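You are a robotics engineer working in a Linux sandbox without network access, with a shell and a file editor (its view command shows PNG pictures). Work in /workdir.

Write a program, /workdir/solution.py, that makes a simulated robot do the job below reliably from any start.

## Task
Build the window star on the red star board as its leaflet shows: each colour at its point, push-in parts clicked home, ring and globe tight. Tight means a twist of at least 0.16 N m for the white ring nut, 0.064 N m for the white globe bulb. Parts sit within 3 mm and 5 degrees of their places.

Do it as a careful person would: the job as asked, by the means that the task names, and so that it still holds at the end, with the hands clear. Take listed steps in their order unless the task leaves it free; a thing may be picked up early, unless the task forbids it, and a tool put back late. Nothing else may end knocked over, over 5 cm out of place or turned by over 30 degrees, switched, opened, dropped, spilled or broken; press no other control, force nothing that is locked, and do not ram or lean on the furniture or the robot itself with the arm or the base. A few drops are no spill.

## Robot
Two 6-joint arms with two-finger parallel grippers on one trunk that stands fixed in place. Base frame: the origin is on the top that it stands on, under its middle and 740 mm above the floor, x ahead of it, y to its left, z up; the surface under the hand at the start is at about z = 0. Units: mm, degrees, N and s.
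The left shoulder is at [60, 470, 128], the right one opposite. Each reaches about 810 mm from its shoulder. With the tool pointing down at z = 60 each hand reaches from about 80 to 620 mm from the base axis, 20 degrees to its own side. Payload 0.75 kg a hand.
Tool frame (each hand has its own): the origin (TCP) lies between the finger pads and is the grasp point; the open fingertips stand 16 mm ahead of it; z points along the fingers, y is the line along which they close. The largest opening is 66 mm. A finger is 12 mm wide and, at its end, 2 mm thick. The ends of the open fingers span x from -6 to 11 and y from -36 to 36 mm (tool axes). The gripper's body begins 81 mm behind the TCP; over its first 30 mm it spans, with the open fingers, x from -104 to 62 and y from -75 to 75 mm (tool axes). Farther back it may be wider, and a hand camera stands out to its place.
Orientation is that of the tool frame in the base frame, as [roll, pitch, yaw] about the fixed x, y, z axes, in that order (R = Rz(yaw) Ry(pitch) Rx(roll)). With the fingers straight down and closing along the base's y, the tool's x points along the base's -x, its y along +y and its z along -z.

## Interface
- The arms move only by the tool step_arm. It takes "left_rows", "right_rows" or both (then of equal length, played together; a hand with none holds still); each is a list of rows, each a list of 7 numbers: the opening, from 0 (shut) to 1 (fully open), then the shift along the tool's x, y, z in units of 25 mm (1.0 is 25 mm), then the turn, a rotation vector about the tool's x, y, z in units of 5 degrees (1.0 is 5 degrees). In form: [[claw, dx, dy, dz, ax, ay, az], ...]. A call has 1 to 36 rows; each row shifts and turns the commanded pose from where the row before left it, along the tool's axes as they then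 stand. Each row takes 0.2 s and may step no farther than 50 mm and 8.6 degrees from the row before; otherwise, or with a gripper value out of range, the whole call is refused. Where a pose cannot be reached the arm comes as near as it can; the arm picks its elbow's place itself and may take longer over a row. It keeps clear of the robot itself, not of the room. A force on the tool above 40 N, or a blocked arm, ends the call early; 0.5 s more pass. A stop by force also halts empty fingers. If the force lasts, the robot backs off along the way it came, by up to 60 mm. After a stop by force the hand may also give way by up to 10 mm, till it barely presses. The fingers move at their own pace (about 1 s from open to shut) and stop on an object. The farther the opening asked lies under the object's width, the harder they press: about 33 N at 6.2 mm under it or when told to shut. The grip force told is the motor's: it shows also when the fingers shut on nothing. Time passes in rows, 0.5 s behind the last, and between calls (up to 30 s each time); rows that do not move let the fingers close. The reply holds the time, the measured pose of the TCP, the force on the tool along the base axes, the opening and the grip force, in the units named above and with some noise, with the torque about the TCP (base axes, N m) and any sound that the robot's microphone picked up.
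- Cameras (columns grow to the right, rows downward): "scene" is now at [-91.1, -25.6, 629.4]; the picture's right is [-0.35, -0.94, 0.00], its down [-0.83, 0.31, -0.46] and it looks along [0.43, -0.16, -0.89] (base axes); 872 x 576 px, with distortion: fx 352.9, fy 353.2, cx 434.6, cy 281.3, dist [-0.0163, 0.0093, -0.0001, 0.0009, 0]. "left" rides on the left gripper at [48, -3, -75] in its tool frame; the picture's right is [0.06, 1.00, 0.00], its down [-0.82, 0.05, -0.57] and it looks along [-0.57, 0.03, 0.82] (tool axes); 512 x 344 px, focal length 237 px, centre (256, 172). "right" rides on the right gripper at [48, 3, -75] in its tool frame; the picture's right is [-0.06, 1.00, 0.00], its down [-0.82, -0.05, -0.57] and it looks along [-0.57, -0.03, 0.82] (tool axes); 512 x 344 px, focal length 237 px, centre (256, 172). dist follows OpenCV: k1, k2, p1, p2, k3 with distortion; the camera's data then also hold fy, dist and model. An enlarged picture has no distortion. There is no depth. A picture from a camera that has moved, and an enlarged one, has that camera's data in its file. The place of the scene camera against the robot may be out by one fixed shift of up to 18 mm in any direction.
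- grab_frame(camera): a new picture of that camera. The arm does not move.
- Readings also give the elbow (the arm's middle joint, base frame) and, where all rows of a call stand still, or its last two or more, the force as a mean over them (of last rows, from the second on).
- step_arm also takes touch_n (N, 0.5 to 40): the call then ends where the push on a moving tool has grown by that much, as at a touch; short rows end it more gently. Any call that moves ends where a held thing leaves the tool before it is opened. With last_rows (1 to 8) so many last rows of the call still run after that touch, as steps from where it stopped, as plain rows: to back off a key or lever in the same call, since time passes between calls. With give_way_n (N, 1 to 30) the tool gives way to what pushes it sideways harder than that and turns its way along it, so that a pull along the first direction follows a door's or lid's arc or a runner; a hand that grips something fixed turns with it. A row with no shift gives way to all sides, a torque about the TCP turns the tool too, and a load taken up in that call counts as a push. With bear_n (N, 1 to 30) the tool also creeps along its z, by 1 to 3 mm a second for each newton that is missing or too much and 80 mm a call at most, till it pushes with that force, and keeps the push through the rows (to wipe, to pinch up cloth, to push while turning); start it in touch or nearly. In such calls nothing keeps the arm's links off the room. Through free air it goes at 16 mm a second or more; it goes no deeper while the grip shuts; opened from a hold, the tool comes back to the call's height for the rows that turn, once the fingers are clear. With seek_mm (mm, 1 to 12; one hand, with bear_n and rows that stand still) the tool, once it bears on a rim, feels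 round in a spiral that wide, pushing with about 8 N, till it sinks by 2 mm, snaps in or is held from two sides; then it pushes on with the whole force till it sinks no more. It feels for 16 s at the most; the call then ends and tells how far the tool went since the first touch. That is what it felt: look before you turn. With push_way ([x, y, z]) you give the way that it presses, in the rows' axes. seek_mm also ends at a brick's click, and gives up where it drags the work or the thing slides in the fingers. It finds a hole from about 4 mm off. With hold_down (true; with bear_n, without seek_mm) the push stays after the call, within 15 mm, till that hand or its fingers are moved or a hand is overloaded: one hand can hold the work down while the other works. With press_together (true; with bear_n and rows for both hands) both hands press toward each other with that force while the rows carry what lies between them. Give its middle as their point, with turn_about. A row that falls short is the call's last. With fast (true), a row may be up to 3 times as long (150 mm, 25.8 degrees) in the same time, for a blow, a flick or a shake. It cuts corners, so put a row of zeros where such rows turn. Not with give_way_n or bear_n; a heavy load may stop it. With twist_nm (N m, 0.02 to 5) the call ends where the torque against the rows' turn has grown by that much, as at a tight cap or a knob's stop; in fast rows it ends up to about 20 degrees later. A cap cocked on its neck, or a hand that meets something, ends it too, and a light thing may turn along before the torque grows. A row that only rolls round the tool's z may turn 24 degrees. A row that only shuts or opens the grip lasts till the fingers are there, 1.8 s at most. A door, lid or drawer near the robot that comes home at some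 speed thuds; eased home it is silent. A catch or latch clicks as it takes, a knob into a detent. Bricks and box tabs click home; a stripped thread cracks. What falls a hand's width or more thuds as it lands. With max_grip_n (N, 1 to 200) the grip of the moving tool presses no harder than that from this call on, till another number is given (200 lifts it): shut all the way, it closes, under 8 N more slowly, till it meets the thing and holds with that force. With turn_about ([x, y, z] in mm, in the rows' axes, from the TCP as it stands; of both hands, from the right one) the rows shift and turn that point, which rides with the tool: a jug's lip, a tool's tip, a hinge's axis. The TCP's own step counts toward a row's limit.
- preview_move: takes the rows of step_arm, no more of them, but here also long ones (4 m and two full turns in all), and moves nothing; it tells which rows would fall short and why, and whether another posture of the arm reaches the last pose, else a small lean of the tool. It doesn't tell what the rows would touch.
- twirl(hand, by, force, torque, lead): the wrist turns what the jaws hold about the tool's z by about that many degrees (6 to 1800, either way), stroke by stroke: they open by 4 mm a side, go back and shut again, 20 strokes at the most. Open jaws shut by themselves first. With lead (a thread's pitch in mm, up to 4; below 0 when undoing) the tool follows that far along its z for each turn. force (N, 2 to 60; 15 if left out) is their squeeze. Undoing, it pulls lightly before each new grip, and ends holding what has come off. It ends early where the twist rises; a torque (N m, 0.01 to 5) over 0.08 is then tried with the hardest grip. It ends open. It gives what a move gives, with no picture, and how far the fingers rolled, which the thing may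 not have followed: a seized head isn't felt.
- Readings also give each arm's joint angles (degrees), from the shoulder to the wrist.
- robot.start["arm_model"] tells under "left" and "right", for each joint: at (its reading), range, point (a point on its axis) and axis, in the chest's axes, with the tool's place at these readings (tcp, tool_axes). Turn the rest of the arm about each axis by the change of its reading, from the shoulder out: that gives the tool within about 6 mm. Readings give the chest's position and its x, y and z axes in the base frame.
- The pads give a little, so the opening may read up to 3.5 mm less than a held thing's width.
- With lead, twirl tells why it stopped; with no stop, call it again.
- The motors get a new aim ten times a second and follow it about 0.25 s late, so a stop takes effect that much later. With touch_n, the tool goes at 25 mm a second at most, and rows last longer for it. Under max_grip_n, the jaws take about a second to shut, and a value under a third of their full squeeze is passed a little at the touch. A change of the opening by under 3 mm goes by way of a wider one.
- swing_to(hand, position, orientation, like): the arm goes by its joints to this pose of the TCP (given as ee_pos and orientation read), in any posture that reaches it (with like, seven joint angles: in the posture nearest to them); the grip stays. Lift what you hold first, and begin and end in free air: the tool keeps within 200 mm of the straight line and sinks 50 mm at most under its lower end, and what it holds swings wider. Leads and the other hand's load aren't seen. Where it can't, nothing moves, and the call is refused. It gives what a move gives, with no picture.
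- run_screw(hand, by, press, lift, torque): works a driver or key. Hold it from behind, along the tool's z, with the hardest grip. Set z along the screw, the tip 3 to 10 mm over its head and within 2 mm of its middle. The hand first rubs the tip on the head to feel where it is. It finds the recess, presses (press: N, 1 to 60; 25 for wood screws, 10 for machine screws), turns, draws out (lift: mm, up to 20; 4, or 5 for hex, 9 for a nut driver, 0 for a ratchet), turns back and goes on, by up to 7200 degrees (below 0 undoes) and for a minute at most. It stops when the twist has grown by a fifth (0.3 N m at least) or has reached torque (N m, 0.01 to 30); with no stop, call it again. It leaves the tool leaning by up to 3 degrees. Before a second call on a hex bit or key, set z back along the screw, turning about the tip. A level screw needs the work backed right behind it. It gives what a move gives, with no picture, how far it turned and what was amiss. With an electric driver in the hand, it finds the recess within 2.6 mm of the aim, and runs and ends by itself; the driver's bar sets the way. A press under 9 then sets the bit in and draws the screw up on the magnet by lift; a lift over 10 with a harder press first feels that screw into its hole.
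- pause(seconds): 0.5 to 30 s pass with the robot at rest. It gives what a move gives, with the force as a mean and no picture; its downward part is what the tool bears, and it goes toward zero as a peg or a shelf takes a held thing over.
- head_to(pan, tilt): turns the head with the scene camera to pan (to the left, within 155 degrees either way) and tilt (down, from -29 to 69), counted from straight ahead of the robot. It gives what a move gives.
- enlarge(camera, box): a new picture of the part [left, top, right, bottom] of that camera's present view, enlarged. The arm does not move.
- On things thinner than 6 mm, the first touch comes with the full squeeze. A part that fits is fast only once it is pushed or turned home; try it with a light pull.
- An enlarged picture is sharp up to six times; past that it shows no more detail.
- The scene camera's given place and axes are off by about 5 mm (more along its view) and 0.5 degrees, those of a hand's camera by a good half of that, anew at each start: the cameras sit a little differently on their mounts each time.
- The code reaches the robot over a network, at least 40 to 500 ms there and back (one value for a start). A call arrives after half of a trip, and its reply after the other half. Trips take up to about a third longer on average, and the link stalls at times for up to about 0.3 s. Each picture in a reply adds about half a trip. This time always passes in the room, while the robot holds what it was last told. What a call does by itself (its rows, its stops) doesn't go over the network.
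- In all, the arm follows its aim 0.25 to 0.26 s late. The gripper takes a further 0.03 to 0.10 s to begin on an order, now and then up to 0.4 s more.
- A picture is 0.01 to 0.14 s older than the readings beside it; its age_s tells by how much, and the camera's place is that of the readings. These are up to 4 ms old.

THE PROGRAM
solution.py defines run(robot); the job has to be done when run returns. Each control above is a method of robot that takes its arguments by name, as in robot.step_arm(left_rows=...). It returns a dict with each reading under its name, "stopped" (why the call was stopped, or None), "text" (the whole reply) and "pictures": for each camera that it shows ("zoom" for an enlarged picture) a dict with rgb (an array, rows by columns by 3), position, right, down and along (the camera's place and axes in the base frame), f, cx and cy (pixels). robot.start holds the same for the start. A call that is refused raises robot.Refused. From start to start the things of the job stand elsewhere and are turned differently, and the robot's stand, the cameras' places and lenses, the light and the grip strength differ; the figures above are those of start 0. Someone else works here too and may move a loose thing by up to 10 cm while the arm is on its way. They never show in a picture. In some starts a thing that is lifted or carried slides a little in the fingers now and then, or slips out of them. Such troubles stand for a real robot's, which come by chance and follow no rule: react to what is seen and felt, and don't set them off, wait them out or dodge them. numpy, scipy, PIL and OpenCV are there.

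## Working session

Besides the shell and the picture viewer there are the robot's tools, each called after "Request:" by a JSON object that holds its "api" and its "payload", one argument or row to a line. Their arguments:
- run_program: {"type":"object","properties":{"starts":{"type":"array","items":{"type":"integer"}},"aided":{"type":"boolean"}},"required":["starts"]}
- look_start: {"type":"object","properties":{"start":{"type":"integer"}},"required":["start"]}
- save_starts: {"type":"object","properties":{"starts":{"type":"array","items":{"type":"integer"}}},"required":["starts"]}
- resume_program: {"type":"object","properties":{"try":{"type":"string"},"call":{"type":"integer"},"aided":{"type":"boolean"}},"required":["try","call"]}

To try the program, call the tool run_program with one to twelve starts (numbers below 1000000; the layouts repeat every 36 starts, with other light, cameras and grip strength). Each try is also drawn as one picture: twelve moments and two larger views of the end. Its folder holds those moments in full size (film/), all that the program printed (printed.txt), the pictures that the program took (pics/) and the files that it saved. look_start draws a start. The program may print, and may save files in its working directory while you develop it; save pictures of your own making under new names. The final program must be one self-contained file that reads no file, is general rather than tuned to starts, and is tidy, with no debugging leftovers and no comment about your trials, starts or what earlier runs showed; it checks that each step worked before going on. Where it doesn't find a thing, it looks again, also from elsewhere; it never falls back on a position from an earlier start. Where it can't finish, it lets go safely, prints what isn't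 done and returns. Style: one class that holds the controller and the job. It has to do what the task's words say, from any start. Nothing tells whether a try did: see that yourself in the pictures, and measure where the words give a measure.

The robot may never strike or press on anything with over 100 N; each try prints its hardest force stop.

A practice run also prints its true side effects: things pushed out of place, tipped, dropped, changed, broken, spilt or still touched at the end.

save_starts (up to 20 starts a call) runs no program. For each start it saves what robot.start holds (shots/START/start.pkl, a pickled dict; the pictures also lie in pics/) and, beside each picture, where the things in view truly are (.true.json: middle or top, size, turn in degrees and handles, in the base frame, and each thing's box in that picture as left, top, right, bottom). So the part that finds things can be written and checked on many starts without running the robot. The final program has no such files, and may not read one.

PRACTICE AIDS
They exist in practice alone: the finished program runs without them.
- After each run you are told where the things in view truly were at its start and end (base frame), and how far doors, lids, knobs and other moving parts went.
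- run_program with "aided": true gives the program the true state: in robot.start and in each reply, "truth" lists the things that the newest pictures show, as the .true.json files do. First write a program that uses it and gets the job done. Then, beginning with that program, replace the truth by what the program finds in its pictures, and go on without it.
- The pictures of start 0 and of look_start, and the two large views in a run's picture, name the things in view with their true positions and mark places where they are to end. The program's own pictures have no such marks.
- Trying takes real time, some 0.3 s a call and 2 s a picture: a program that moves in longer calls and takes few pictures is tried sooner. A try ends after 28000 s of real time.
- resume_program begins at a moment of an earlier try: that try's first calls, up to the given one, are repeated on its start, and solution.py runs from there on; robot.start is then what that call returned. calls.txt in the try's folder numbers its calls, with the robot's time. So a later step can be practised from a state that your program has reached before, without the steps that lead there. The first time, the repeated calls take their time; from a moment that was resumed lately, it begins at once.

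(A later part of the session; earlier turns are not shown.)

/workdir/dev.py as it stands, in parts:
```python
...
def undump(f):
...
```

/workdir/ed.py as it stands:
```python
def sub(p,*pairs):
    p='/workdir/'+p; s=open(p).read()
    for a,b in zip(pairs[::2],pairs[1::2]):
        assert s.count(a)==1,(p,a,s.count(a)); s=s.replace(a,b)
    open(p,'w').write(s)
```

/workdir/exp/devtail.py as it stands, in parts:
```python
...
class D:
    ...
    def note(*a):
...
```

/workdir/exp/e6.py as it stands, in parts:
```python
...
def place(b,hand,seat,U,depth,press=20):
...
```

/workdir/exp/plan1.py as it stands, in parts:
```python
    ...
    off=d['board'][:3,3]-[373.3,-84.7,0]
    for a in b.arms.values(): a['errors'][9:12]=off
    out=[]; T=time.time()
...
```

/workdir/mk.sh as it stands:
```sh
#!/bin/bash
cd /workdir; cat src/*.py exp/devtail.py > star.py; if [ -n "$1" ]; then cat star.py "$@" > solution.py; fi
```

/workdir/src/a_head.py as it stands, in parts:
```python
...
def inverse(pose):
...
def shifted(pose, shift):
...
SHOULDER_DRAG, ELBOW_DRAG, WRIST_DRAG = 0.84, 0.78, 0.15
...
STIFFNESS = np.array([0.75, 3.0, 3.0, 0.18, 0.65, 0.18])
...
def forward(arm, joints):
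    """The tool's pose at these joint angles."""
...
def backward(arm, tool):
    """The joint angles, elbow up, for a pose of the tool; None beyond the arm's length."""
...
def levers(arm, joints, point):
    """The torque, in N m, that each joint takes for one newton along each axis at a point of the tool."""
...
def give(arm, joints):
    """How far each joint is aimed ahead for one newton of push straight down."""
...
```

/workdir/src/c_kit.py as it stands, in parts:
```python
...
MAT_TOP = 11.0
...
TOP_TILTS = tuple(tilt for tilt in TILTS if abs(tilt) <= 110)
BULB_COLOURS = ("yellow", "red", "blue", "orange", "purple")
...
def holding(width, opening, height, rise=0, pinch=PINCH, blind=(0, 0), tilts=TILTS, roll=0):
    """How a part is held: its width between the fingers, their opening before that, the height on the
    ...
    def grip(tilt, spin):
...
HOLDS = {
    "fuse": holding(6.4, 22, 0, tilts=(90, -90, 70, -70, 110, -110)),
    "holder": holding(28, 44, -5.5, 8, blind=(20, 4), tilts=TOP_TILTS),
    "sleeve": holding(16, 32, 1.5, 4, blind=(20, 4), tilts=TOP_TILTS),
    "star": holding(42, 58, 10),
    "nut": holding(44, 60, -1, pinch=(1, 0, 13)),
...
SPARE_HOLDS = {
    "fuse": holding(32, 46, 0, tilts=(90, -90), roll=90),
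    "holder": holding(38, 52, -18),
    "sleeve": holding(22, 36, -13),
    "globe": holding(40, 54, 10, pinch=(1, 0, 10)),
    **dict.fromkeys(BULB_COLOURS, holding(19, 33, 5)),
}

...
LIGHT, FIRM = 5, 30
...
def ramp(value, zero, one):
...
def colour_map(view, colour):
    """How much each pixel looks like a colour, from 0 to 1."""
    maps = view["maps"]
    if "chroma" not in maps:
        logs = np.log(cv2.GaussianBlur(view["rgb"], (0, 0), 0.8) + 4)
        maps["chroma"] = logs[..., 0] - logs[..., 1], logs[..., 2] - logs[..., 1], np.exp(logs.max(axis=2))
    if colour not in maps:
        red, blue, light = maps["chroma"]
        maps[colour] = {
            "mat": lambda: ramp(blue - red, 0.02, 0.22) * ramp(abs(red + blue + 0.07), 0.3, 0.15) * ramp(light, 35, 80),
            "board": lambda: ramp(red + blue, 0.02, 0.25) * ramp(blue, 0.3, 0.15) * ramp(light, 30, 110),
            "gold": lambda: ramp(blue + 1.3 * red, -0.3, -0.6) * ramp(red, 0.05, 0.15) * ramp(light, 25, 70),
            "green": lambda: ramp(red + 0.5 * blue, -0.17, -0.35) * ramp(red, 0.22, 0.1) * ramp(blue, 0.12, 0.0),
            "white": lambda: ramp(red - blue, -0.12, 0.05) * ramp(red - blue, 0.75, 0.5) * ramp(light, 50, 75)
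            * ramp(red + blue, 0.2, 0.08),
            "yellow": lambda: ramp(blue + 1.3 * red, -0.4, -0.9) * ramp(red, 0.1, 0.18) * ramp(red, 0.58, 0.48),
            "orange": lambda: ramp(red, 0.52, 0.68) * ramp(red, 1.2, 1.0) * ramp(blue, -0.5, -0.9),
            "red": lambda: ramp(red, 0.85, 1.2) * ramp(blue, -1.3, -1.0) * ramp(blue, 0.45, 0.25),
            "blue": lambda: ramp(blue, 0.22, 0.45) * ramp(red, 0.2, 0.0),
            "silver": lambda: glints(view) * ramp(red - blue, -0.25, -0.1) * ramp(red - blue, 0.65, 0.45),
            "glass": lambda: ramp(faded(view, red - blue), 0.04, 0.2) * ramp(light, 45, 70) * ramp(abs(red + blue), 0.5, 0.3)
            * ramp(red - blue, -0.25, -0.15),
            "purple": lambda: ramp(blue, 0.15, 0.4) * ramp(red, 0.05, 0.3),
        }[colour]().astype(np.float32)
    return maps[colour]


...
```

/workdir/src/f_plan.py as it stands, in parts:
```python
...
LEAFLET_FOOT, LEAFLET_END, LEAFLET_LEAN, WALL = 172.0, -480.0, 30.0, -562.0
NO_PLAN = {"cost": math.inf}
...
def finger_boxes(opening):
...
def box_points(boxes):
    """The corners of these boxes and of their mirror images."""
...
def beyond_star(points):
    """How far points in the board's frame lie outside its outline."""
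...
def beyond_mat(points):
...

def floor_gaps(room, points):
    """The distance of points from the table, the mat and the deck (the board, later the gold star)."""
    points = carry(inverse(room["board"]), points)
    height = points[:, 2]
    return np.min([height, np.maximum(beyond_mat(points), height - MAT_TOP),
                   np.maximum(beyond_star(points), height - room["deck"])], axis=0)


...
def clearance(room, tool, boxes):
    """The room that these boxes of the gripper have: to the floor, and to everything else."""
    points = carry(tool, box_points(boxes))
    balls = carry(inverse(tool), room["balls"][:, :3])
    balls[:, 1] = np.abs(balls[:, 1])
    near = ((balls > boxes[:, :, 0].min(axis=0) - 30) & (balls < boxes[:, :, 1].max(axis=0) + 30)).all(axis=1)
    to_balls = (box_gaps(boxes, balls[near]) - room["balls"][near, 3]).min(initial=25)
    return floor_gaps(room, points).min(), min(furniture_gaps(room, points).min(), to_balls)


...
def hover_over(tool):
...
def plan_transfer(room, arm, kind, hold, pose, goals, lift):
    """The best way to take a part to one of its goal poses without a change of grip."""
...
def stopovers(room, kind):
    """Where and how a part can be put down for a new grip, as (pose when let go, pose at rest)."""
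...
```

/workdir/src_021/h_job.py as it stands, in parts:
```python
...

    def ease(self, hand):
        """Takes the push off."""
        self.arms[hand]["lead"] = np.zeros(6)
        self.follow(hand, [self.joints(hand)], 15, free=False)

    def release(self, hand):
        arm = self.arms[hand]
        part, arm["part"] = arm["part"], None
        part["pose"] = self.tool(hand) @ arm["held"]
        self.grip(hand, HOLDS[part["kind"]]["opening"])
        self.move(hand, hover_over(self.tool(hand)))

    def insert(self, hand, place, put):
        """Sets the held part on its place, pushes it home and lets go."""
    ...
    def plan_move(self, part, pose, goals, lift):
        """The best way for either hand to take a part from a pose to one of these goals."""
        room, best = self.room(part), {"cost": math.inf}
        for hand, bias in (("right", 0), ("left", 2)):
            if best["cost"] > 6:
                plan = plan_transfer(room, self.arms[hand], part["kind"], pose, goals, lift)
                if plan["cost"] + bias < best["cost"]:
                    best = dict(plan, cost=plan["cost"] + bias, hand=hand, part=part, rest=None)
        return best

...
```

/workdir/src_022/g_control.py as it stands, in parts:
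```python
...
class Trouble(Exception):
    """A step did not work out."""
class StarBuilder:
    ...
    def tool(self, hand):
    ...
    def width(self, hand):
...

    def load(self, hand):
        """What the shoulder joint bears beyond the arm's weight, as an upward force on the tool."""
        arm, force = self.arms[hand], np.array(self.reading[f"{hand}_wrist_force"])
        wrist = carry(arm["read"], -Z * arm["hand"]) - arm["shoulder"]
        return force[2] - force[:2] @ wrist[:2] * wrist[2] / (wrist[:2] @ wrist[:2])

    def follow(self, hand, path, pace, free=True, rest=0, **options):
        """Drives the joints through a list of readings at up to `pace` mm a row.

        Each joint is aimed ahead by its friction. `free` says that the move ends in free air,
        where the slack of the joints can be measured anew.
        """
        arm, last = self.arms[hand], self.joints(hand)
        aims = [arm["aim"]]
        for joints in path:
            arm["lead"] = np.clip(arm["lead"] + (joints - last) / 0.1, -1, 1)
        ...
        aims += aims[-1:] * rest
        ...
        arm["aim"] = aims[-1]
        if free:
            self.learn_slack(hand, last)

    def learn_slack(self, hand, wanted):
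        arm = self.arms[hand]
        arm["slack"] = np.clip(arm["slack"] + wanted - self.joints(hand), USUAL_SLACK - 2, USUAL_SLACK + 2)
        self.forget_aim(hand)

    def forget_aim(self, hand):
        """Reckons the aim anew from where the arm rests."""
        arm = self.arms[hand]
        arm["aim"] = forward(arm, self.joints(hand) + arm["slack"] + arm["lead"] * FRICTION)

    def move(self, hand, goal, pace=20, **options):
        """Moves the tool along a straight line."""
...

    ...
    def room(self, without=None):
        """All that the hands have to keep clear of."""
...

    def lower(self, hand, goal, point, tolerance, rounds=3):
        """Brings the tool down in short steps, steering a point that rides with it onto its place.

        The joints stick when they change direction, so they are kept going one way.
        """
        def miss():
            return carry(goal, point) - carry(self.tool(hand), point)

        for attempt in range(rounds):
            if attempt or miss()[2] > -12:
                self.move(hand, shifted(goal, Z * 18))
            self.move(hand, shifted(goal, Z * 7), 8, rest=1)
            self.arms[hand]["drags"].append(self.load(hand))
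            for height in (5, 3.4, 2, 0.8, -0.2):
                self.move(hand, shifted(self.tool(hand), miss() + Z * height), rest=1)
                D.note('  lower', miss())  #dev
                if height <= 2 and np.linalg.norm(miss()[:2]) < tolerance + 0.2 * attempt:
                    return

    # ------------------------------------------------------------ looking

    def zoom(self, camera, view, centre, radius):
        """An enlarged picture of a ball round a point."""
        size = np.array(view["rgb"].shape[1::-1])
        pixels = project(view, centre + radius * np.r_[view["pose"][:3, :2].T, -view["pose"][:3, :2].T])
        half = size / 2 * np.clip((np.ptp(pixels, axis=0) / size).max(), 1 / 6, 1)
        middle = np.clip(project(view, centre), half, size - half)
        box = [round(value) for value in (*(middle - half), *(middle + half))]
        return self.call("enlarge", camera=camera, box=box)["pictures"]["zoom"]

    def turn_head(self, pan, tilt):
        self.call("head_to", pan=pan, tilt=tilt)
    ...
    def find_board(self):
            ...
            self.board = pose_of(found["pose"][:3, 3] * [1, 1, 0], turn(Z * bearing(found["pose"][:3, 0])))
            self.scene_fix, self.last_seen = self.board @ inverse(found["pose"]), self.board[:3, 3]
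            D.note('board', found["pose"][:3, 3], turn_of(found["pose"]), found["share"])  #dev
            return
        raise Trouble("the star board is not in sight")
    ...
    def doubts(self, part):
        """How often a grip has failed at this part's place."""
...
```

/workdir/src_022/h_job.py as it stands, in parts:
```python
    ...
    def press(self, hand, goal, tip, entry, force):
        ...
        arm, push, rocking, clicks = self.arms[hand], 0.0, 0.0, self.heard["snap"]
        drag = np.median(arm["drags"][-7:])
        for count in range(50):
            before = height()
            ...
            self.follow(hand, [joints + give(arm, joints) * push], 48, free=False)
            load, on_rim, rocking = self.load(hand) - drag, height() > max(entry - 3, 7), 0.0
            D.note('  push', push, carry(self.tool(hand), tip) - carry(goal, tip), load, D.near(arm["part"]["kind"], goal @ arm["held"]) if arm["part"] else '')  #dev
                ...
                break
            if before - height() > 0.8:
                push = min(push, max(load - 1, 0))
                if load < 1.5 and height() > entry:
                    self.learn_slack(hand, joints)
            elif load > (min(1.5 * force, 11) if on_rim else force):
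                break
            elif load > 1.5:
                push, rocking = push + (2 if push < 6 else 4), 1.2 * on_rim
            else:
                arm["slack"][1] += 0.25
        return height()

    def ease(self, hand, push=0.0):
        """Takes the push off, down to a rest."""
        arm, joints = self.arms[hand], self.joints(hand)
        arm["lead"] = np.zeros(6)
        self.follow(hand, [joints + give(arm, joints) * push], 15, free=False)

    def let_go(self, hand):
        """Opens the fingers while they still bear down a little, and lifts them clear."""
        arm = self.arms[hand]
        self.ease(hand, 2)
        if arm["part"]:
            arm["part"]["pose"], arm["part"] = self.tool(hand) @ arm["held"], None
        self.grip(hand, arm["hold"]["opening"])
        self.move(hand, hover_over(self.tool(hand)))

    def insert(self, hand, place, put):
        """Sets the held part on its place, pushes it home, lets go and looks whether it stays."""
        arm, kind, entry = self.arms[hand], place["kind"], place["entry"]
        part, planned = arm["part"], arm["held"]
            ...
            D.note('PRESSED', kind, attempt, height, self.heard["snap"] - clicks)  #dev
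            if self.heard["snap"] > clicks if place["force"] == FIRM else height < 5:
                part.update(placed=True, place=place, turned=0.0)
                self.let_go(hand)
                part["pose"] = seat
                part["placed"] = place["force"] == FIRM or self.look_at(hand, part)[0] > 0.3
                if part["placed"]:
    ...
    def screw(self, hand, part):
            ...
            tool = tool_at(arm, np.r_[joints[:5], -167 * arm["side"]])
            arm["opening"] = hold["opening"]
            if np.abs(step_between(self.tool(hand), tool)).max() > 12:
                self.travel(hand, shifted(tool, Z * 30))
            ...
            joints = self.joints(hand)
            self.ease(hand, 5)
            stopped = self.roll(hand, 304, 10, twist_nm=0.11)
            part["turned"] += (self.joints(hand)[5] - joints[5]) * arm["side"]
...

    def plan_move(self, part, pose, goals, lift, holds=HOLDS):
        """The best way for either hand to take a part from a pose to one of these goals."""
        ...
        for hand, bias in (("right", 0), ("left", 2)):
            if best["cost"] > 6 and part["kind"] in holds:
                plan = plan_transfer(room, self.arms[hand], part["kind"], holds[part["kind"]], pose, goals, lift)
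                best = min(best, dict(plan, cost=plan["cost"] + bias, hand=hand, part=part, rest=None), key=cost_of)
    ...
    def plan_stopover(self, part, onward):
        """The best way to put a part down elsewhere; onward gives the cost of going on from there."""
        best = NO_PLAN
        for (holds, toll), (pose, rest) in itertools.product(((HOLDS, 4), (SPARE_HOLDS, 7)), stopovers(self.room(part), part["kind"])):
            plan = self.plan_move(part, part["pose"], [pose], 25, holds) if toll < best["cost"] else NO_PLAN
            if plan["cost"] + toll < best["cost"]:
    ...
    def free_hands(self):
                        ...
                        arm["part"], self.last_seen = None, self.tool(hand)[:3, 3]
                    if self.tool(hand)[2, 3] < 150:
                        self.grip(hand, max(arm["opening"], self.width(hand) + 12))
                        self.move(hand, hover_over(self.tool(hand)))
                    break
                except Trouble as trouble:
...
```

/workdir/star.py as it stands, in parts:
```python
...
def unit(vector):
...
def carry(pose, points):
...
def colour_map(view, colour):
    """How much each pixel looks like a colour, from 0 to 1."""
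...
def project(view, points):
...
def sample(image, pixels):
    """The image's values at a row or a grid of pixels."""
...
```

View /workdir/tmp/a.png

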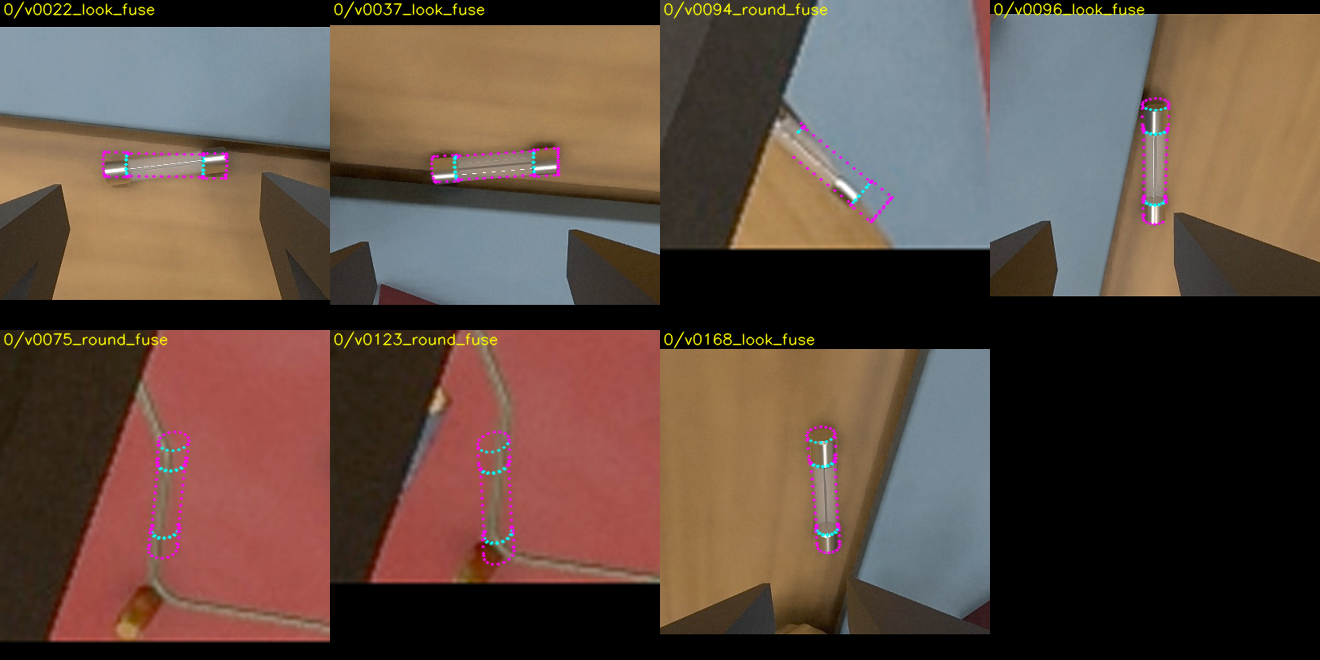

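```bash
cd /workdir && python - <<'E'
from dev import *
import star as S
for f in ['runs/022_start0/v0075_round_fuse.pkl','runs/022_start0/v0123_round_fuse.pkl']+sorted(glob.glob('runs/022_start*/v*held_fuse.pkl'))[:9]+sorted(glob.glob('runs/022_start*/v*look_fuse.pkl'))[5:18]:
    d=undump(f); v=d['view']; S.colour_map(v,'glass'); r,b,l=v['maps']['chroma']; P=d['pose']
    aside=S.unit(np.cross(P[:3,2],P[:3,3]-v['pose'][:3,3]))
    px=S.project(v,[[S.carry(P,S.Z*z)+aside*y for y in (-7,-1.8,0,1.8,7)] for z in range(-8,9,2)])
    cap=S.project(v,[[S.carry(P,S.Z*z)+aside*y for y in np.arange(-2.5,2.6,.5)] for z in (-13,13)])
    print(f[14:-9],S.sample(r,px).mean(0),S.sample(b,px).mean(0),S.sample(S.colour_map(v,'silver'),cap).max(1))
E
```

```text
0/v0075_round [0.93 0.36 0.47 0.8  0.85] [-0.11 -0.27 -0.25 -0.12 -0.11] [0.1 0. ]
0/v0123_round [0.93 0.57 0.36 0.63 0.87] [-0.13 -0.24 -0.3  -0.22 -0.11] [0.   0.23]
0/v0180_held [0.45 0.21 0.07 0.2  0.47] [-0.17 -0.11 -0.05 -0.09 -0.28] [1. 1.]
10/v0036_held [0.54 0.15 0.11 0.15 0.44] [-0.2  -0.15 -0.13 -0.16 -0.16] [1. 1.]
11/v0067_held [0.51 0.16 0.13 0.17 0.43] [-0.17 -0.14 -0.12 -0.14 -0.15] [1. 1.]
12/v0037_held [0.46 0.41 0.39 0.49 0.2 ] [-0.1  -0.16 -0.24 -0.26 -0.09] [0.56 0.38]
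12/v0087_held [0.49 0.17 0.12 0.16 0.47] [-0.24 -0.14 -0.12 -0.15 -0.17] [1. 1.]
13/v0034_held [0.38 0.16 0.08 0.18 0.37] [-0.12 -0.08 -0.05 -0.08 -0.13] [1. 1.]
14/v0036_held [0.46 0.16 0.1  0.16 0.4 ] [-0.18 -0.12 -0.09 -0.14 -0.11] [1. 1.]
3/v0036_held [0.48 0.17 0.12 0.17 0.55] [-0.28 -0.1  -0.11 -0.15 -0.23] [1. 1.]
4/v0049_held [0.4  0.16 0.1  0.16 0.48] [-0.13 -0.14 -0.11 -0.14 -0.23] [1. 1.]
0/v0098_look [0.25 0.13 0.08 0.13 0.32] [-0.45 -0.14 -0.08 -0.13 -0.48] [1. 1.]
0/v0125_look [ 0.79 -0.35  0.74  0.73  0.73] [-0.08 -0.33 -0.06 -0.06 -0.06] [0.9  0.93]
0/v0168_look [0.32 0.15 0.12 0.16 0.36] [-0.48 -0.16 -0.13 -0.19 -0.55] [1. 1.]
10/v0024_look [-0.18  0.03  0.04  0.03 -0.07] [ 0.11 -0.04 -0.03 -0.03 -0.  ] [1. 1.]
11/v0022_look [-0.17  0.33  0.31  0.3   0.34] [ 0.11 -0.47 -0.4  -0.39 -0.44] [0. 0.]
11/v0032_look [0.34 0.19 0.11 0.21 0.33] [-0.56 -0.22 -0.11 -0.21 -0.54] [1. 1.]
11/v0053_look [0.36 0.16 0.14 0.17 0.36] [-0.52 -0.15 -0.12 -0.16 -0.52] [1. 1.]
12/v0024_look [-0.19  0.03  0.04  0.03 -0.12] [ 0.1  -0.03 -0.04 -0.05  0.04] [1. 1.]
12/v0073_look [0.33 0.16 0.09 0.16 0.33] [-0.49 -0.18 -0.09 -0.18 -0.48] [1. 1.]
13/v0022_look [-0.19  0.02  0.03  0.01 -0.18] [ 0.11 -0.03 -0.03 -0.02  0.11] [1. 1.]
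14/v0024_look [0.34 0.16 0.09 0.16 0.34] [-0.51 -0.15 -0.09 -0.17 -0.52] [1. 1.]
3/v0024_look [0.36 0.15 0.11 0.17 0.35] [-0.55 -0.14 -0.11 -0.16 -0.52] [1. 1.]
4/v0024_look [0.33 0.33 0.33 0.33 0.33] [-0.47 -0.48 -0.47 -0.47 -0.48] [0. 0.]
```

```bash
cd /workdir && python - <<'E'
from ed import sub
sub('src/c_kit.py',
'''            * ramp(red - blue, -0.25, -0.15),''','''            * ramp(red - blue, -0.25, -0.15) * ramp(red, 0.46, 0.3),''',
'''    "fuse": holding(32, 46, 0, tilts=(90, -90), roll=90),
    "holder": holding(38, 52, -18),
    "sleeve": holding(22, 36, -13),
    "globe": holding(40, 54, 10, pinch=(1, 0, 10)),
    **dict.fromkeys(BULB_COLOURS, holding(19, 33, 5)),
''','''    "fuse": [holding(32, 46, 0, pinch=(6.5, 0, 13), tilts=(90, -90), roll=90),
             *(holding(6.4, 22, end, pinch=(3.7, 3, 13), tilts=(90, -90)) for end in (10, -10))],
    "holder": [holding(38, 52, -18), holding(28, 42, 14, tilts=TOP_TILTS)],
    "sleeve": [holding(22, 36, -13), holding(16, 30, 12, tilts=TOP_TILTS)],
    "globe": [holding(40, 54, 10, pinch=(1, 0, 10))],
    **dict.fromkeys(BULB_COLOURS, [holding(19, 33, 5)]),
''')
sub('src/f_plan.py',
'''def floor_gaps(room, points):
    """The distance of points from the table, the mat and the deck (the board, later the gold star)."""''',
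'''def floor_gaps(room, points, margin=0.0):
    """The distance of points from the table, and from the mat and the deck (the board, later the gold star) with a margin round them."""''',
'''np.maximum(beyond_mat(points), height - MAT_TOP),
                   np.maximum(beyond_star(points), height''','''np.maximum(beyond_mat(points) - margin, height - MAT_TOP),
                   np.maximum(beyond_star(points) - margin, height''',
'''    """The room that these boxes of the gripper have: to the floor, and to everything else."""
    points = carry(tool, box_points(boxes))
''','''    """The room that these boxes of the gripper have: to the floor, and to everything else.

    The fingertips have to pass a step in the floor, while their flanks may brush it.
    """
    corners = box_points(boxes)
    points, margin = carry(tool, corners), np.interp(corners[:, 2], (9, 16), (-1, 2.5))
''',
'return floor_gaps(room, points).min(), min(','return floor_gaps(room, points, margin).min(), min(')
sub('src/g_control.py',
'''    def load(self, hand):
        """What the shoulder joint bears beyond the arm's weight, as an upward force on the tool."""
        arm, force = self.arms[hand], np.array(self.reading[f"{hand}_wrist_force"])
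        wrist = carry(arm["read"], -Z * arm["hand"]) - arm["shoulder"]
        return force[2] - force[:2] @ wrist[:2] * wrist[2] / (wrist[:2] @ wrist[:2])
''','''    def torques(self, hand):
        """What the joints up to the elbow put out beyond holding the arm."""
        arm = self.arms[hand]
        return -levers(arm, self.joints(hand), -Z * arm["hand"]) @ self.reading[f"{hand}_wrist_force"]

    def load(self, hand):
        """How hard the tool bears down, going by the shoulder and the elbow beyond their friction."""
        lengths = np.maximum(levers(self.arms[hand], self.joints(hand), 0 * X)[1:3] @ -Z, 0.15)
        return ((self.torques(hand)[1:3] - [SHOULDER_DRAG, ELBOW_DRAG]) / lengths - [0, 1]).max()
''',
'''    def move(self, hand, goal, pace=20''','''    def ease(self, hand):
        """Takes the push off where the tool stands."""
        arm = self.arms[hand]
        arm["lead"] = np.zeros(6)
        for _ in range(3):
            joints, ahead = self.joints(hand), backward(arm, arm["aim"]) - self.joints(hand)
            ahead[1:3] = (arm["slack"] + self.torques(hand) / STIFFNESS)[1:3]
            arm["aim"] = forward(arm, joints + ahead)
            self.follow(hand, [joints], 15, free=False)
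            if self.load(hand) < 0.5:
                return

    def move(self, hand, goal, pace=20''',
'''    def lower(self, hand, goal, point, tolerance, rounds=3):
        """Brings the tool down in short steps, steering a point that rides with it onto its place.

        The joints stick when they change direction, so they are kept going one way.
        """''','''    def lower(self, hand, goal, point, tolerance, rounds=3, run_in=7):
        """Brings the tool down in short steps, steering a point that rides with it onto its place.

        The joints stick when they change direction, so they are kept going one way. It ends early
        where the tool is held up.
        """''',
'''            if attempt or miss()[2] > -12:
                self.move(hand, shifted(goal, Z * 18))
            self.move(hand, shifted(goal, Z * 7), 8, rest=1)
            self.arms[hand]["drags"].append(self.load(hand))
            for height in (5, 3.4, 2, 0.8, -0.2):
                self.move(hand, shifted(self.tool(hand), miss() + Z * height), rest=1)
                D.note('  lower', miss())  #dev
''','''            if attempt or -miss()[2] < run_in + 5:
                self.move(hand, shifted(goal, Z * (run_in + 11)))
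            self.move(hand, shifted(goal, Z * run_in), 8, rest=1)
            for height in (*range(run_in - 2, 4, -2), 3.4, 2, 0.8, -0.2):
                if self.load(hand) > 4 or -miss()[2] > height + 11:
                    D.note('  HELD UP', miss(), self.load(hand))  #dev
                    return
                self.move(hand, shifted(self.tool(hand), miss() + Z * height), rest=1)
                D.note('  lower', miss(), self.load(hand))  #dev
''',
'''            self.scene_fix, self.last_seen = self.board @ inverse(found["pose"]), self.board[:3, 3]
''','''            self.scene_fix, self.last_seen = self.board @ inverse(found["pose"]), self.board[:3, 3]
            self.arms["right"]["wall"] = carry(self.board, (-350, WALL, 0))[1]
''',
'''        if free:
            self.learn_slack(hand, last)''','''        if free and self.load(hand) < 4:
            self.learn_slack(hand, last)''')
sub('src/h_job.py',
'''        arm = self.arms[hand]
        hold = arm["hold"]
        self.move(hand, shifted(tool, Z * 14))
        self.lower(hand, tool, hold["pinch"], 1.0, 1)
        miss = carry(tool, hold["pinch"]) - carry(self.tool(hand), hold["pinch"])
        self.move(hand, shifted(self.tool(hand), miss - Z * np.clip(self.doubts(part) - 1, 0, 2)), free=False)
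        self.grip(hand, 0, 8)
        arm["held"] = inverse(self.tool(hand)) @ part["pose"]
        self.grip(hand, 0)
''','''        def miss():
            return carry(tool, hold["pinch"]) - carry(self.tool(hand), hold["pinch"])

        arm, hold = self.arms[hand], self.arms[hand]["hold"]
        tight = min(clearance(self.room(part), shifted(tool, Z * 9), finger_boxes(hold["opening"]))) < 5
        run_in = 19 if tight else 7
        self.move(hand, shifted(tool, Z * (run_in + 7)))
        self.lower(hand, tool, hold["pinch"], 1.0, 1, run_in)
        for _ in range(3):
            if -miss()[2] > 9:
                raise Trouble("the fingers do not get down to the part")
            if -miss()[2] > 0.9 and self.load(hand) < 4:
                self.move(hand, shifted(self.tool(hand), miss()), rest=1)
                D.note('  last', miss(), self.load(hand))  #dev
        if self.load(hand) > 2:
            self.ease(hand)
        self.grip(hand, 0, 8)
        for _ in range(2):
            if self.width(hand) > hold["width"] + 5:
                self.grip(hand, hold["opening"])
                self.move(hand, shifted(self.tool(hand), Z * 3), rest=1)
                self.grip(hand, 0, 8)
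        held = inverse(self.tool(hand)) @ part["pose"]
        arm["held"] = shifted(held, -Y * carry(inverse(self.tool(hand)) @ tool, hold["pinch"])[1])
        self.grip(hand, 0)
''',
'''        drag = np.median(arm["drags"][-7:])
''','',
'self.load(hand) - drag, height()','self.load(hand), height()',
'''            if before - height() > 0.8:
                push = min(push, max(load - 1, 0))
                if load < 1.5 and height() > entry:
                    self.learn_slack(hand, joints)
            elif load > (min(1.5 * force, 11) if on_rim else force):
                break
            elif load > 1.5:
                push, rocking = push + (2 if push < 6 else 4), 1.2 * on_rim
            else:
                arm["slack"][1] += 0.25
''','''            moving = before - height() > 0.8
            if load < 1.5 and (height() > entry or not moving):
                self.learn_slack(hand, joints + give(arm, joints) * push)
                push = 0.0
            elif moving:
                push = min(push, max(load - 1, 0))
            elif load > (min(1.5 * force, 11) if on_rim else force):
                break
            else:
                push, rocking = push + (2 if push < 6 else 4), 1.2 * on_rim
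''',
'''    def ease(self, hand, push=0.0):
        """Takes the push off, down to a rest."""
        arm, joints = self.arms[hand], self.joints(hand)
        arm["lead"] = np.zeros(6)
        self.follow(hand, [joints + give(arm, joints) * push], 15, free=False)

    def let_go(self, hand):
        """Opens the fingers while they still bear down a little, and lifts them clear."""
        arm = self.arms[hand]
        self.ease(hand, 2)
        if arm["part"]:
            arm["part"]["pose"], arm["part"] = self.tool(hand) @ arm["held"], None
        self.grip(hand, arm["hold"]["opening"])
        self.move(hand, hover_over(self.tool(hand)))
''','''    def let_go(self, hand):
        """Opens the fingers as far as there is room, and lifts them clear."""
        arm = self.arms[hand]
        self.ease(hand)
        if arm["part"]:
            arm["part"]["pose"], arm["part"] = self.tool(hand) @ arm["held"], None
        self.grip(hand, max(arm["hold"]["width"] + 11, self.width(hand)), 8)
        if self.width(hand) < arm["opening"] - 3:
            D.note('  WEDGED', self.width(hand), arm["opening"])  #dev
            self.grip(hand, self.width(hand) - 3)
        self.move(hand, hover_over(self.tool(hand)))
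''',
'''            self.ease(hand, 5)
''','''            self.follow(hand, [joints + give(arm, joints) * LIGHT], 15, free=False)
''',
'''    def plan_move(self, part, pose, goals, lift, holds=HOLDS):''','''    def plan_move(self, part, pose, goals, lift, hold=None):''',
'''            if best["cost"] > 6 and part["kind"] in holds:
                plan = plan_transfer(room, self.arms[hand], part["kind"], holds[part["kind"]], pose''','''            if best["cost"] > 6:
                plan = plan_transfer(room, self.arms[hand], part["kind"], hold or HOLDS[part["kind"]], pose''',
'''        best = NO_PLAN
        for (holds, toll), (pose, rest) in itertools.product(((HOLDS, 4), (SPARE_HOLDS, 7)), stopovers(self.room(part), part["kind"])):
            plan = self.plan_move(part, part["pose"], [pose], 25, holds) if''','''        kind, best = part["kind"], NO_PLAN
        holds = [(HOLDS[kind], 4), *((hold, 7) for hold in SPARE_HOLDS.get(kind, ()))]
        for (hold, toll), (pose, rest) in itertools.product(holds, stopovers(self.room(part), kind)):
            plan = self.plan_move(part, part["pose"], [pose], 25, hold) if''',
'''                    if self.tool(hand)[2, 3] < 150:
                        self.grip(hand, max(arm["opening"], self.width(hand) + 12))
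                        self.move(hand, hover_over(self.tool(hand)))
''','''                    if self.tool(hand)[2, 3] < 150 and arm["hold"]:
                        self.let_go(hand)
''')
E
sed -i "s/    for a in b.arms.values(): a\['errors'\]\[9:12\]=off/&\n    b.arms['right']['wall']=S.carry(b.board,(-350,S.WALL,0))[1]/" exp/plan1.py
./mk.sh; (python exp/plan1.py 0 1 2 3 4 5 > tmp/o1 2>&1 &  python exp/plan1.py 6 7 8 9 10 11 > tmp/o2 2>&1; wait); cat tmp/o1 tmp/o2
```

```text
0 7s fuse39:r15[90, 12, 0]>(3s) star58:l8[0, 25, 25](0s) yellow34:r6[0, 15, 15](0s)
1 2s fuse22:l12[90, 20, 20](0s) star58:l8[0, 25, 25](0s)
2 3s star58:l8[0, 25, 25](1s) cup52:r10[0, 25, 25](0s)
3 2s star58:l8[0, 25, 25](0s)
4 9s sleeve30:r16[0, 35, 35]>(6s) star58:l8[0, 25, 25](0s)
5 16s fuse46:l13[90, 24, 0]>(2s) star58:l8[0, 25, 25](0s) cup52:r14[0, 25, 25](0s) blue34:r18[75, 15, 4]>(11s) blue34:r8[86, 31, 55](0s)
6 21s holder52:r22[98, 12, 12]>(6s) holder44:r13[98, 36, 62](0s) sleeve32:r11[0, 25, 25](0s) sleeve32:r17[96, 14, 14]>(12s) sleeve32:r11[96, 34, 62](0s) star58:l8[0, 25, 25](0s) red34:r9[87, 32, 55](0s)
7 13s sleeve32:r7[0, 25, 25](0s) sleeve25:r24[95, 19, 14]>(11s) sleeve32:r10[96, 34, 62](0s) star58:l8[0, 25, 25](0s) cup52:r7[44, 1, 45](0s)
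8 3s star58:l8[0, 25, 25](0s) cup52:r9[30, 14, 35](0s)
9 15s star58:l7[0, 35, 35](0s) cup52:r9[0, 25, 25](0s) yellow34:r6[0, 15, 15](0s) blue34:r14[73, 17, 4]>(12s) blue34:r8[86, 31, 55](0s)
10 18s sleeve36:r22[95, 15, 14]>(4s) sleeve32:r11[96, 34, 62](0s) star58:l8[0, 25, 25](0s) cup52:r7[0, 15, 15](0s) purple34:r14[73, 17, 4]>(9s) purple34:r8[86, 31, 55](0s)
11 24s sleeve32:r16[0, 35, 35](5s) star58:l8[0, 25, 25](0s) globe56:r13[180, 35, 15]>(16s)
```

```bash
cd /workdir && python - <<'E'
from ed import sub
sub('src/h_job.py',
'''        self.grip(hand, max(arm["hold"]["width"] + 11, self.width(hand)), 8)
''','''        self.grip(hand, arm["opening"] or max(arm["hold"]["opening"], self.width(hand) + 8))
''',
'''            arm["opening"] = hold["opening"]
''','''            arm.update(hold=hold, opening=hold["opening"])
''',
'''            if self.heard["snap"] > clicks if place["force"] == FIRM else height < 5:
''','''            clicked = self.heard["snap"] > clicks
            if clicked or height < 5 and (place["force"] == LIGHT or attempt > 0 and kind != "fuse"):
''',
'''part["placed"] = place["force"] == FIRM or self.look_at''','''part["placed"] = clicked or self.look_at''')
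E
./mk.sh exp/none.py; python -c "import solution"
```

```text
(no output)
```

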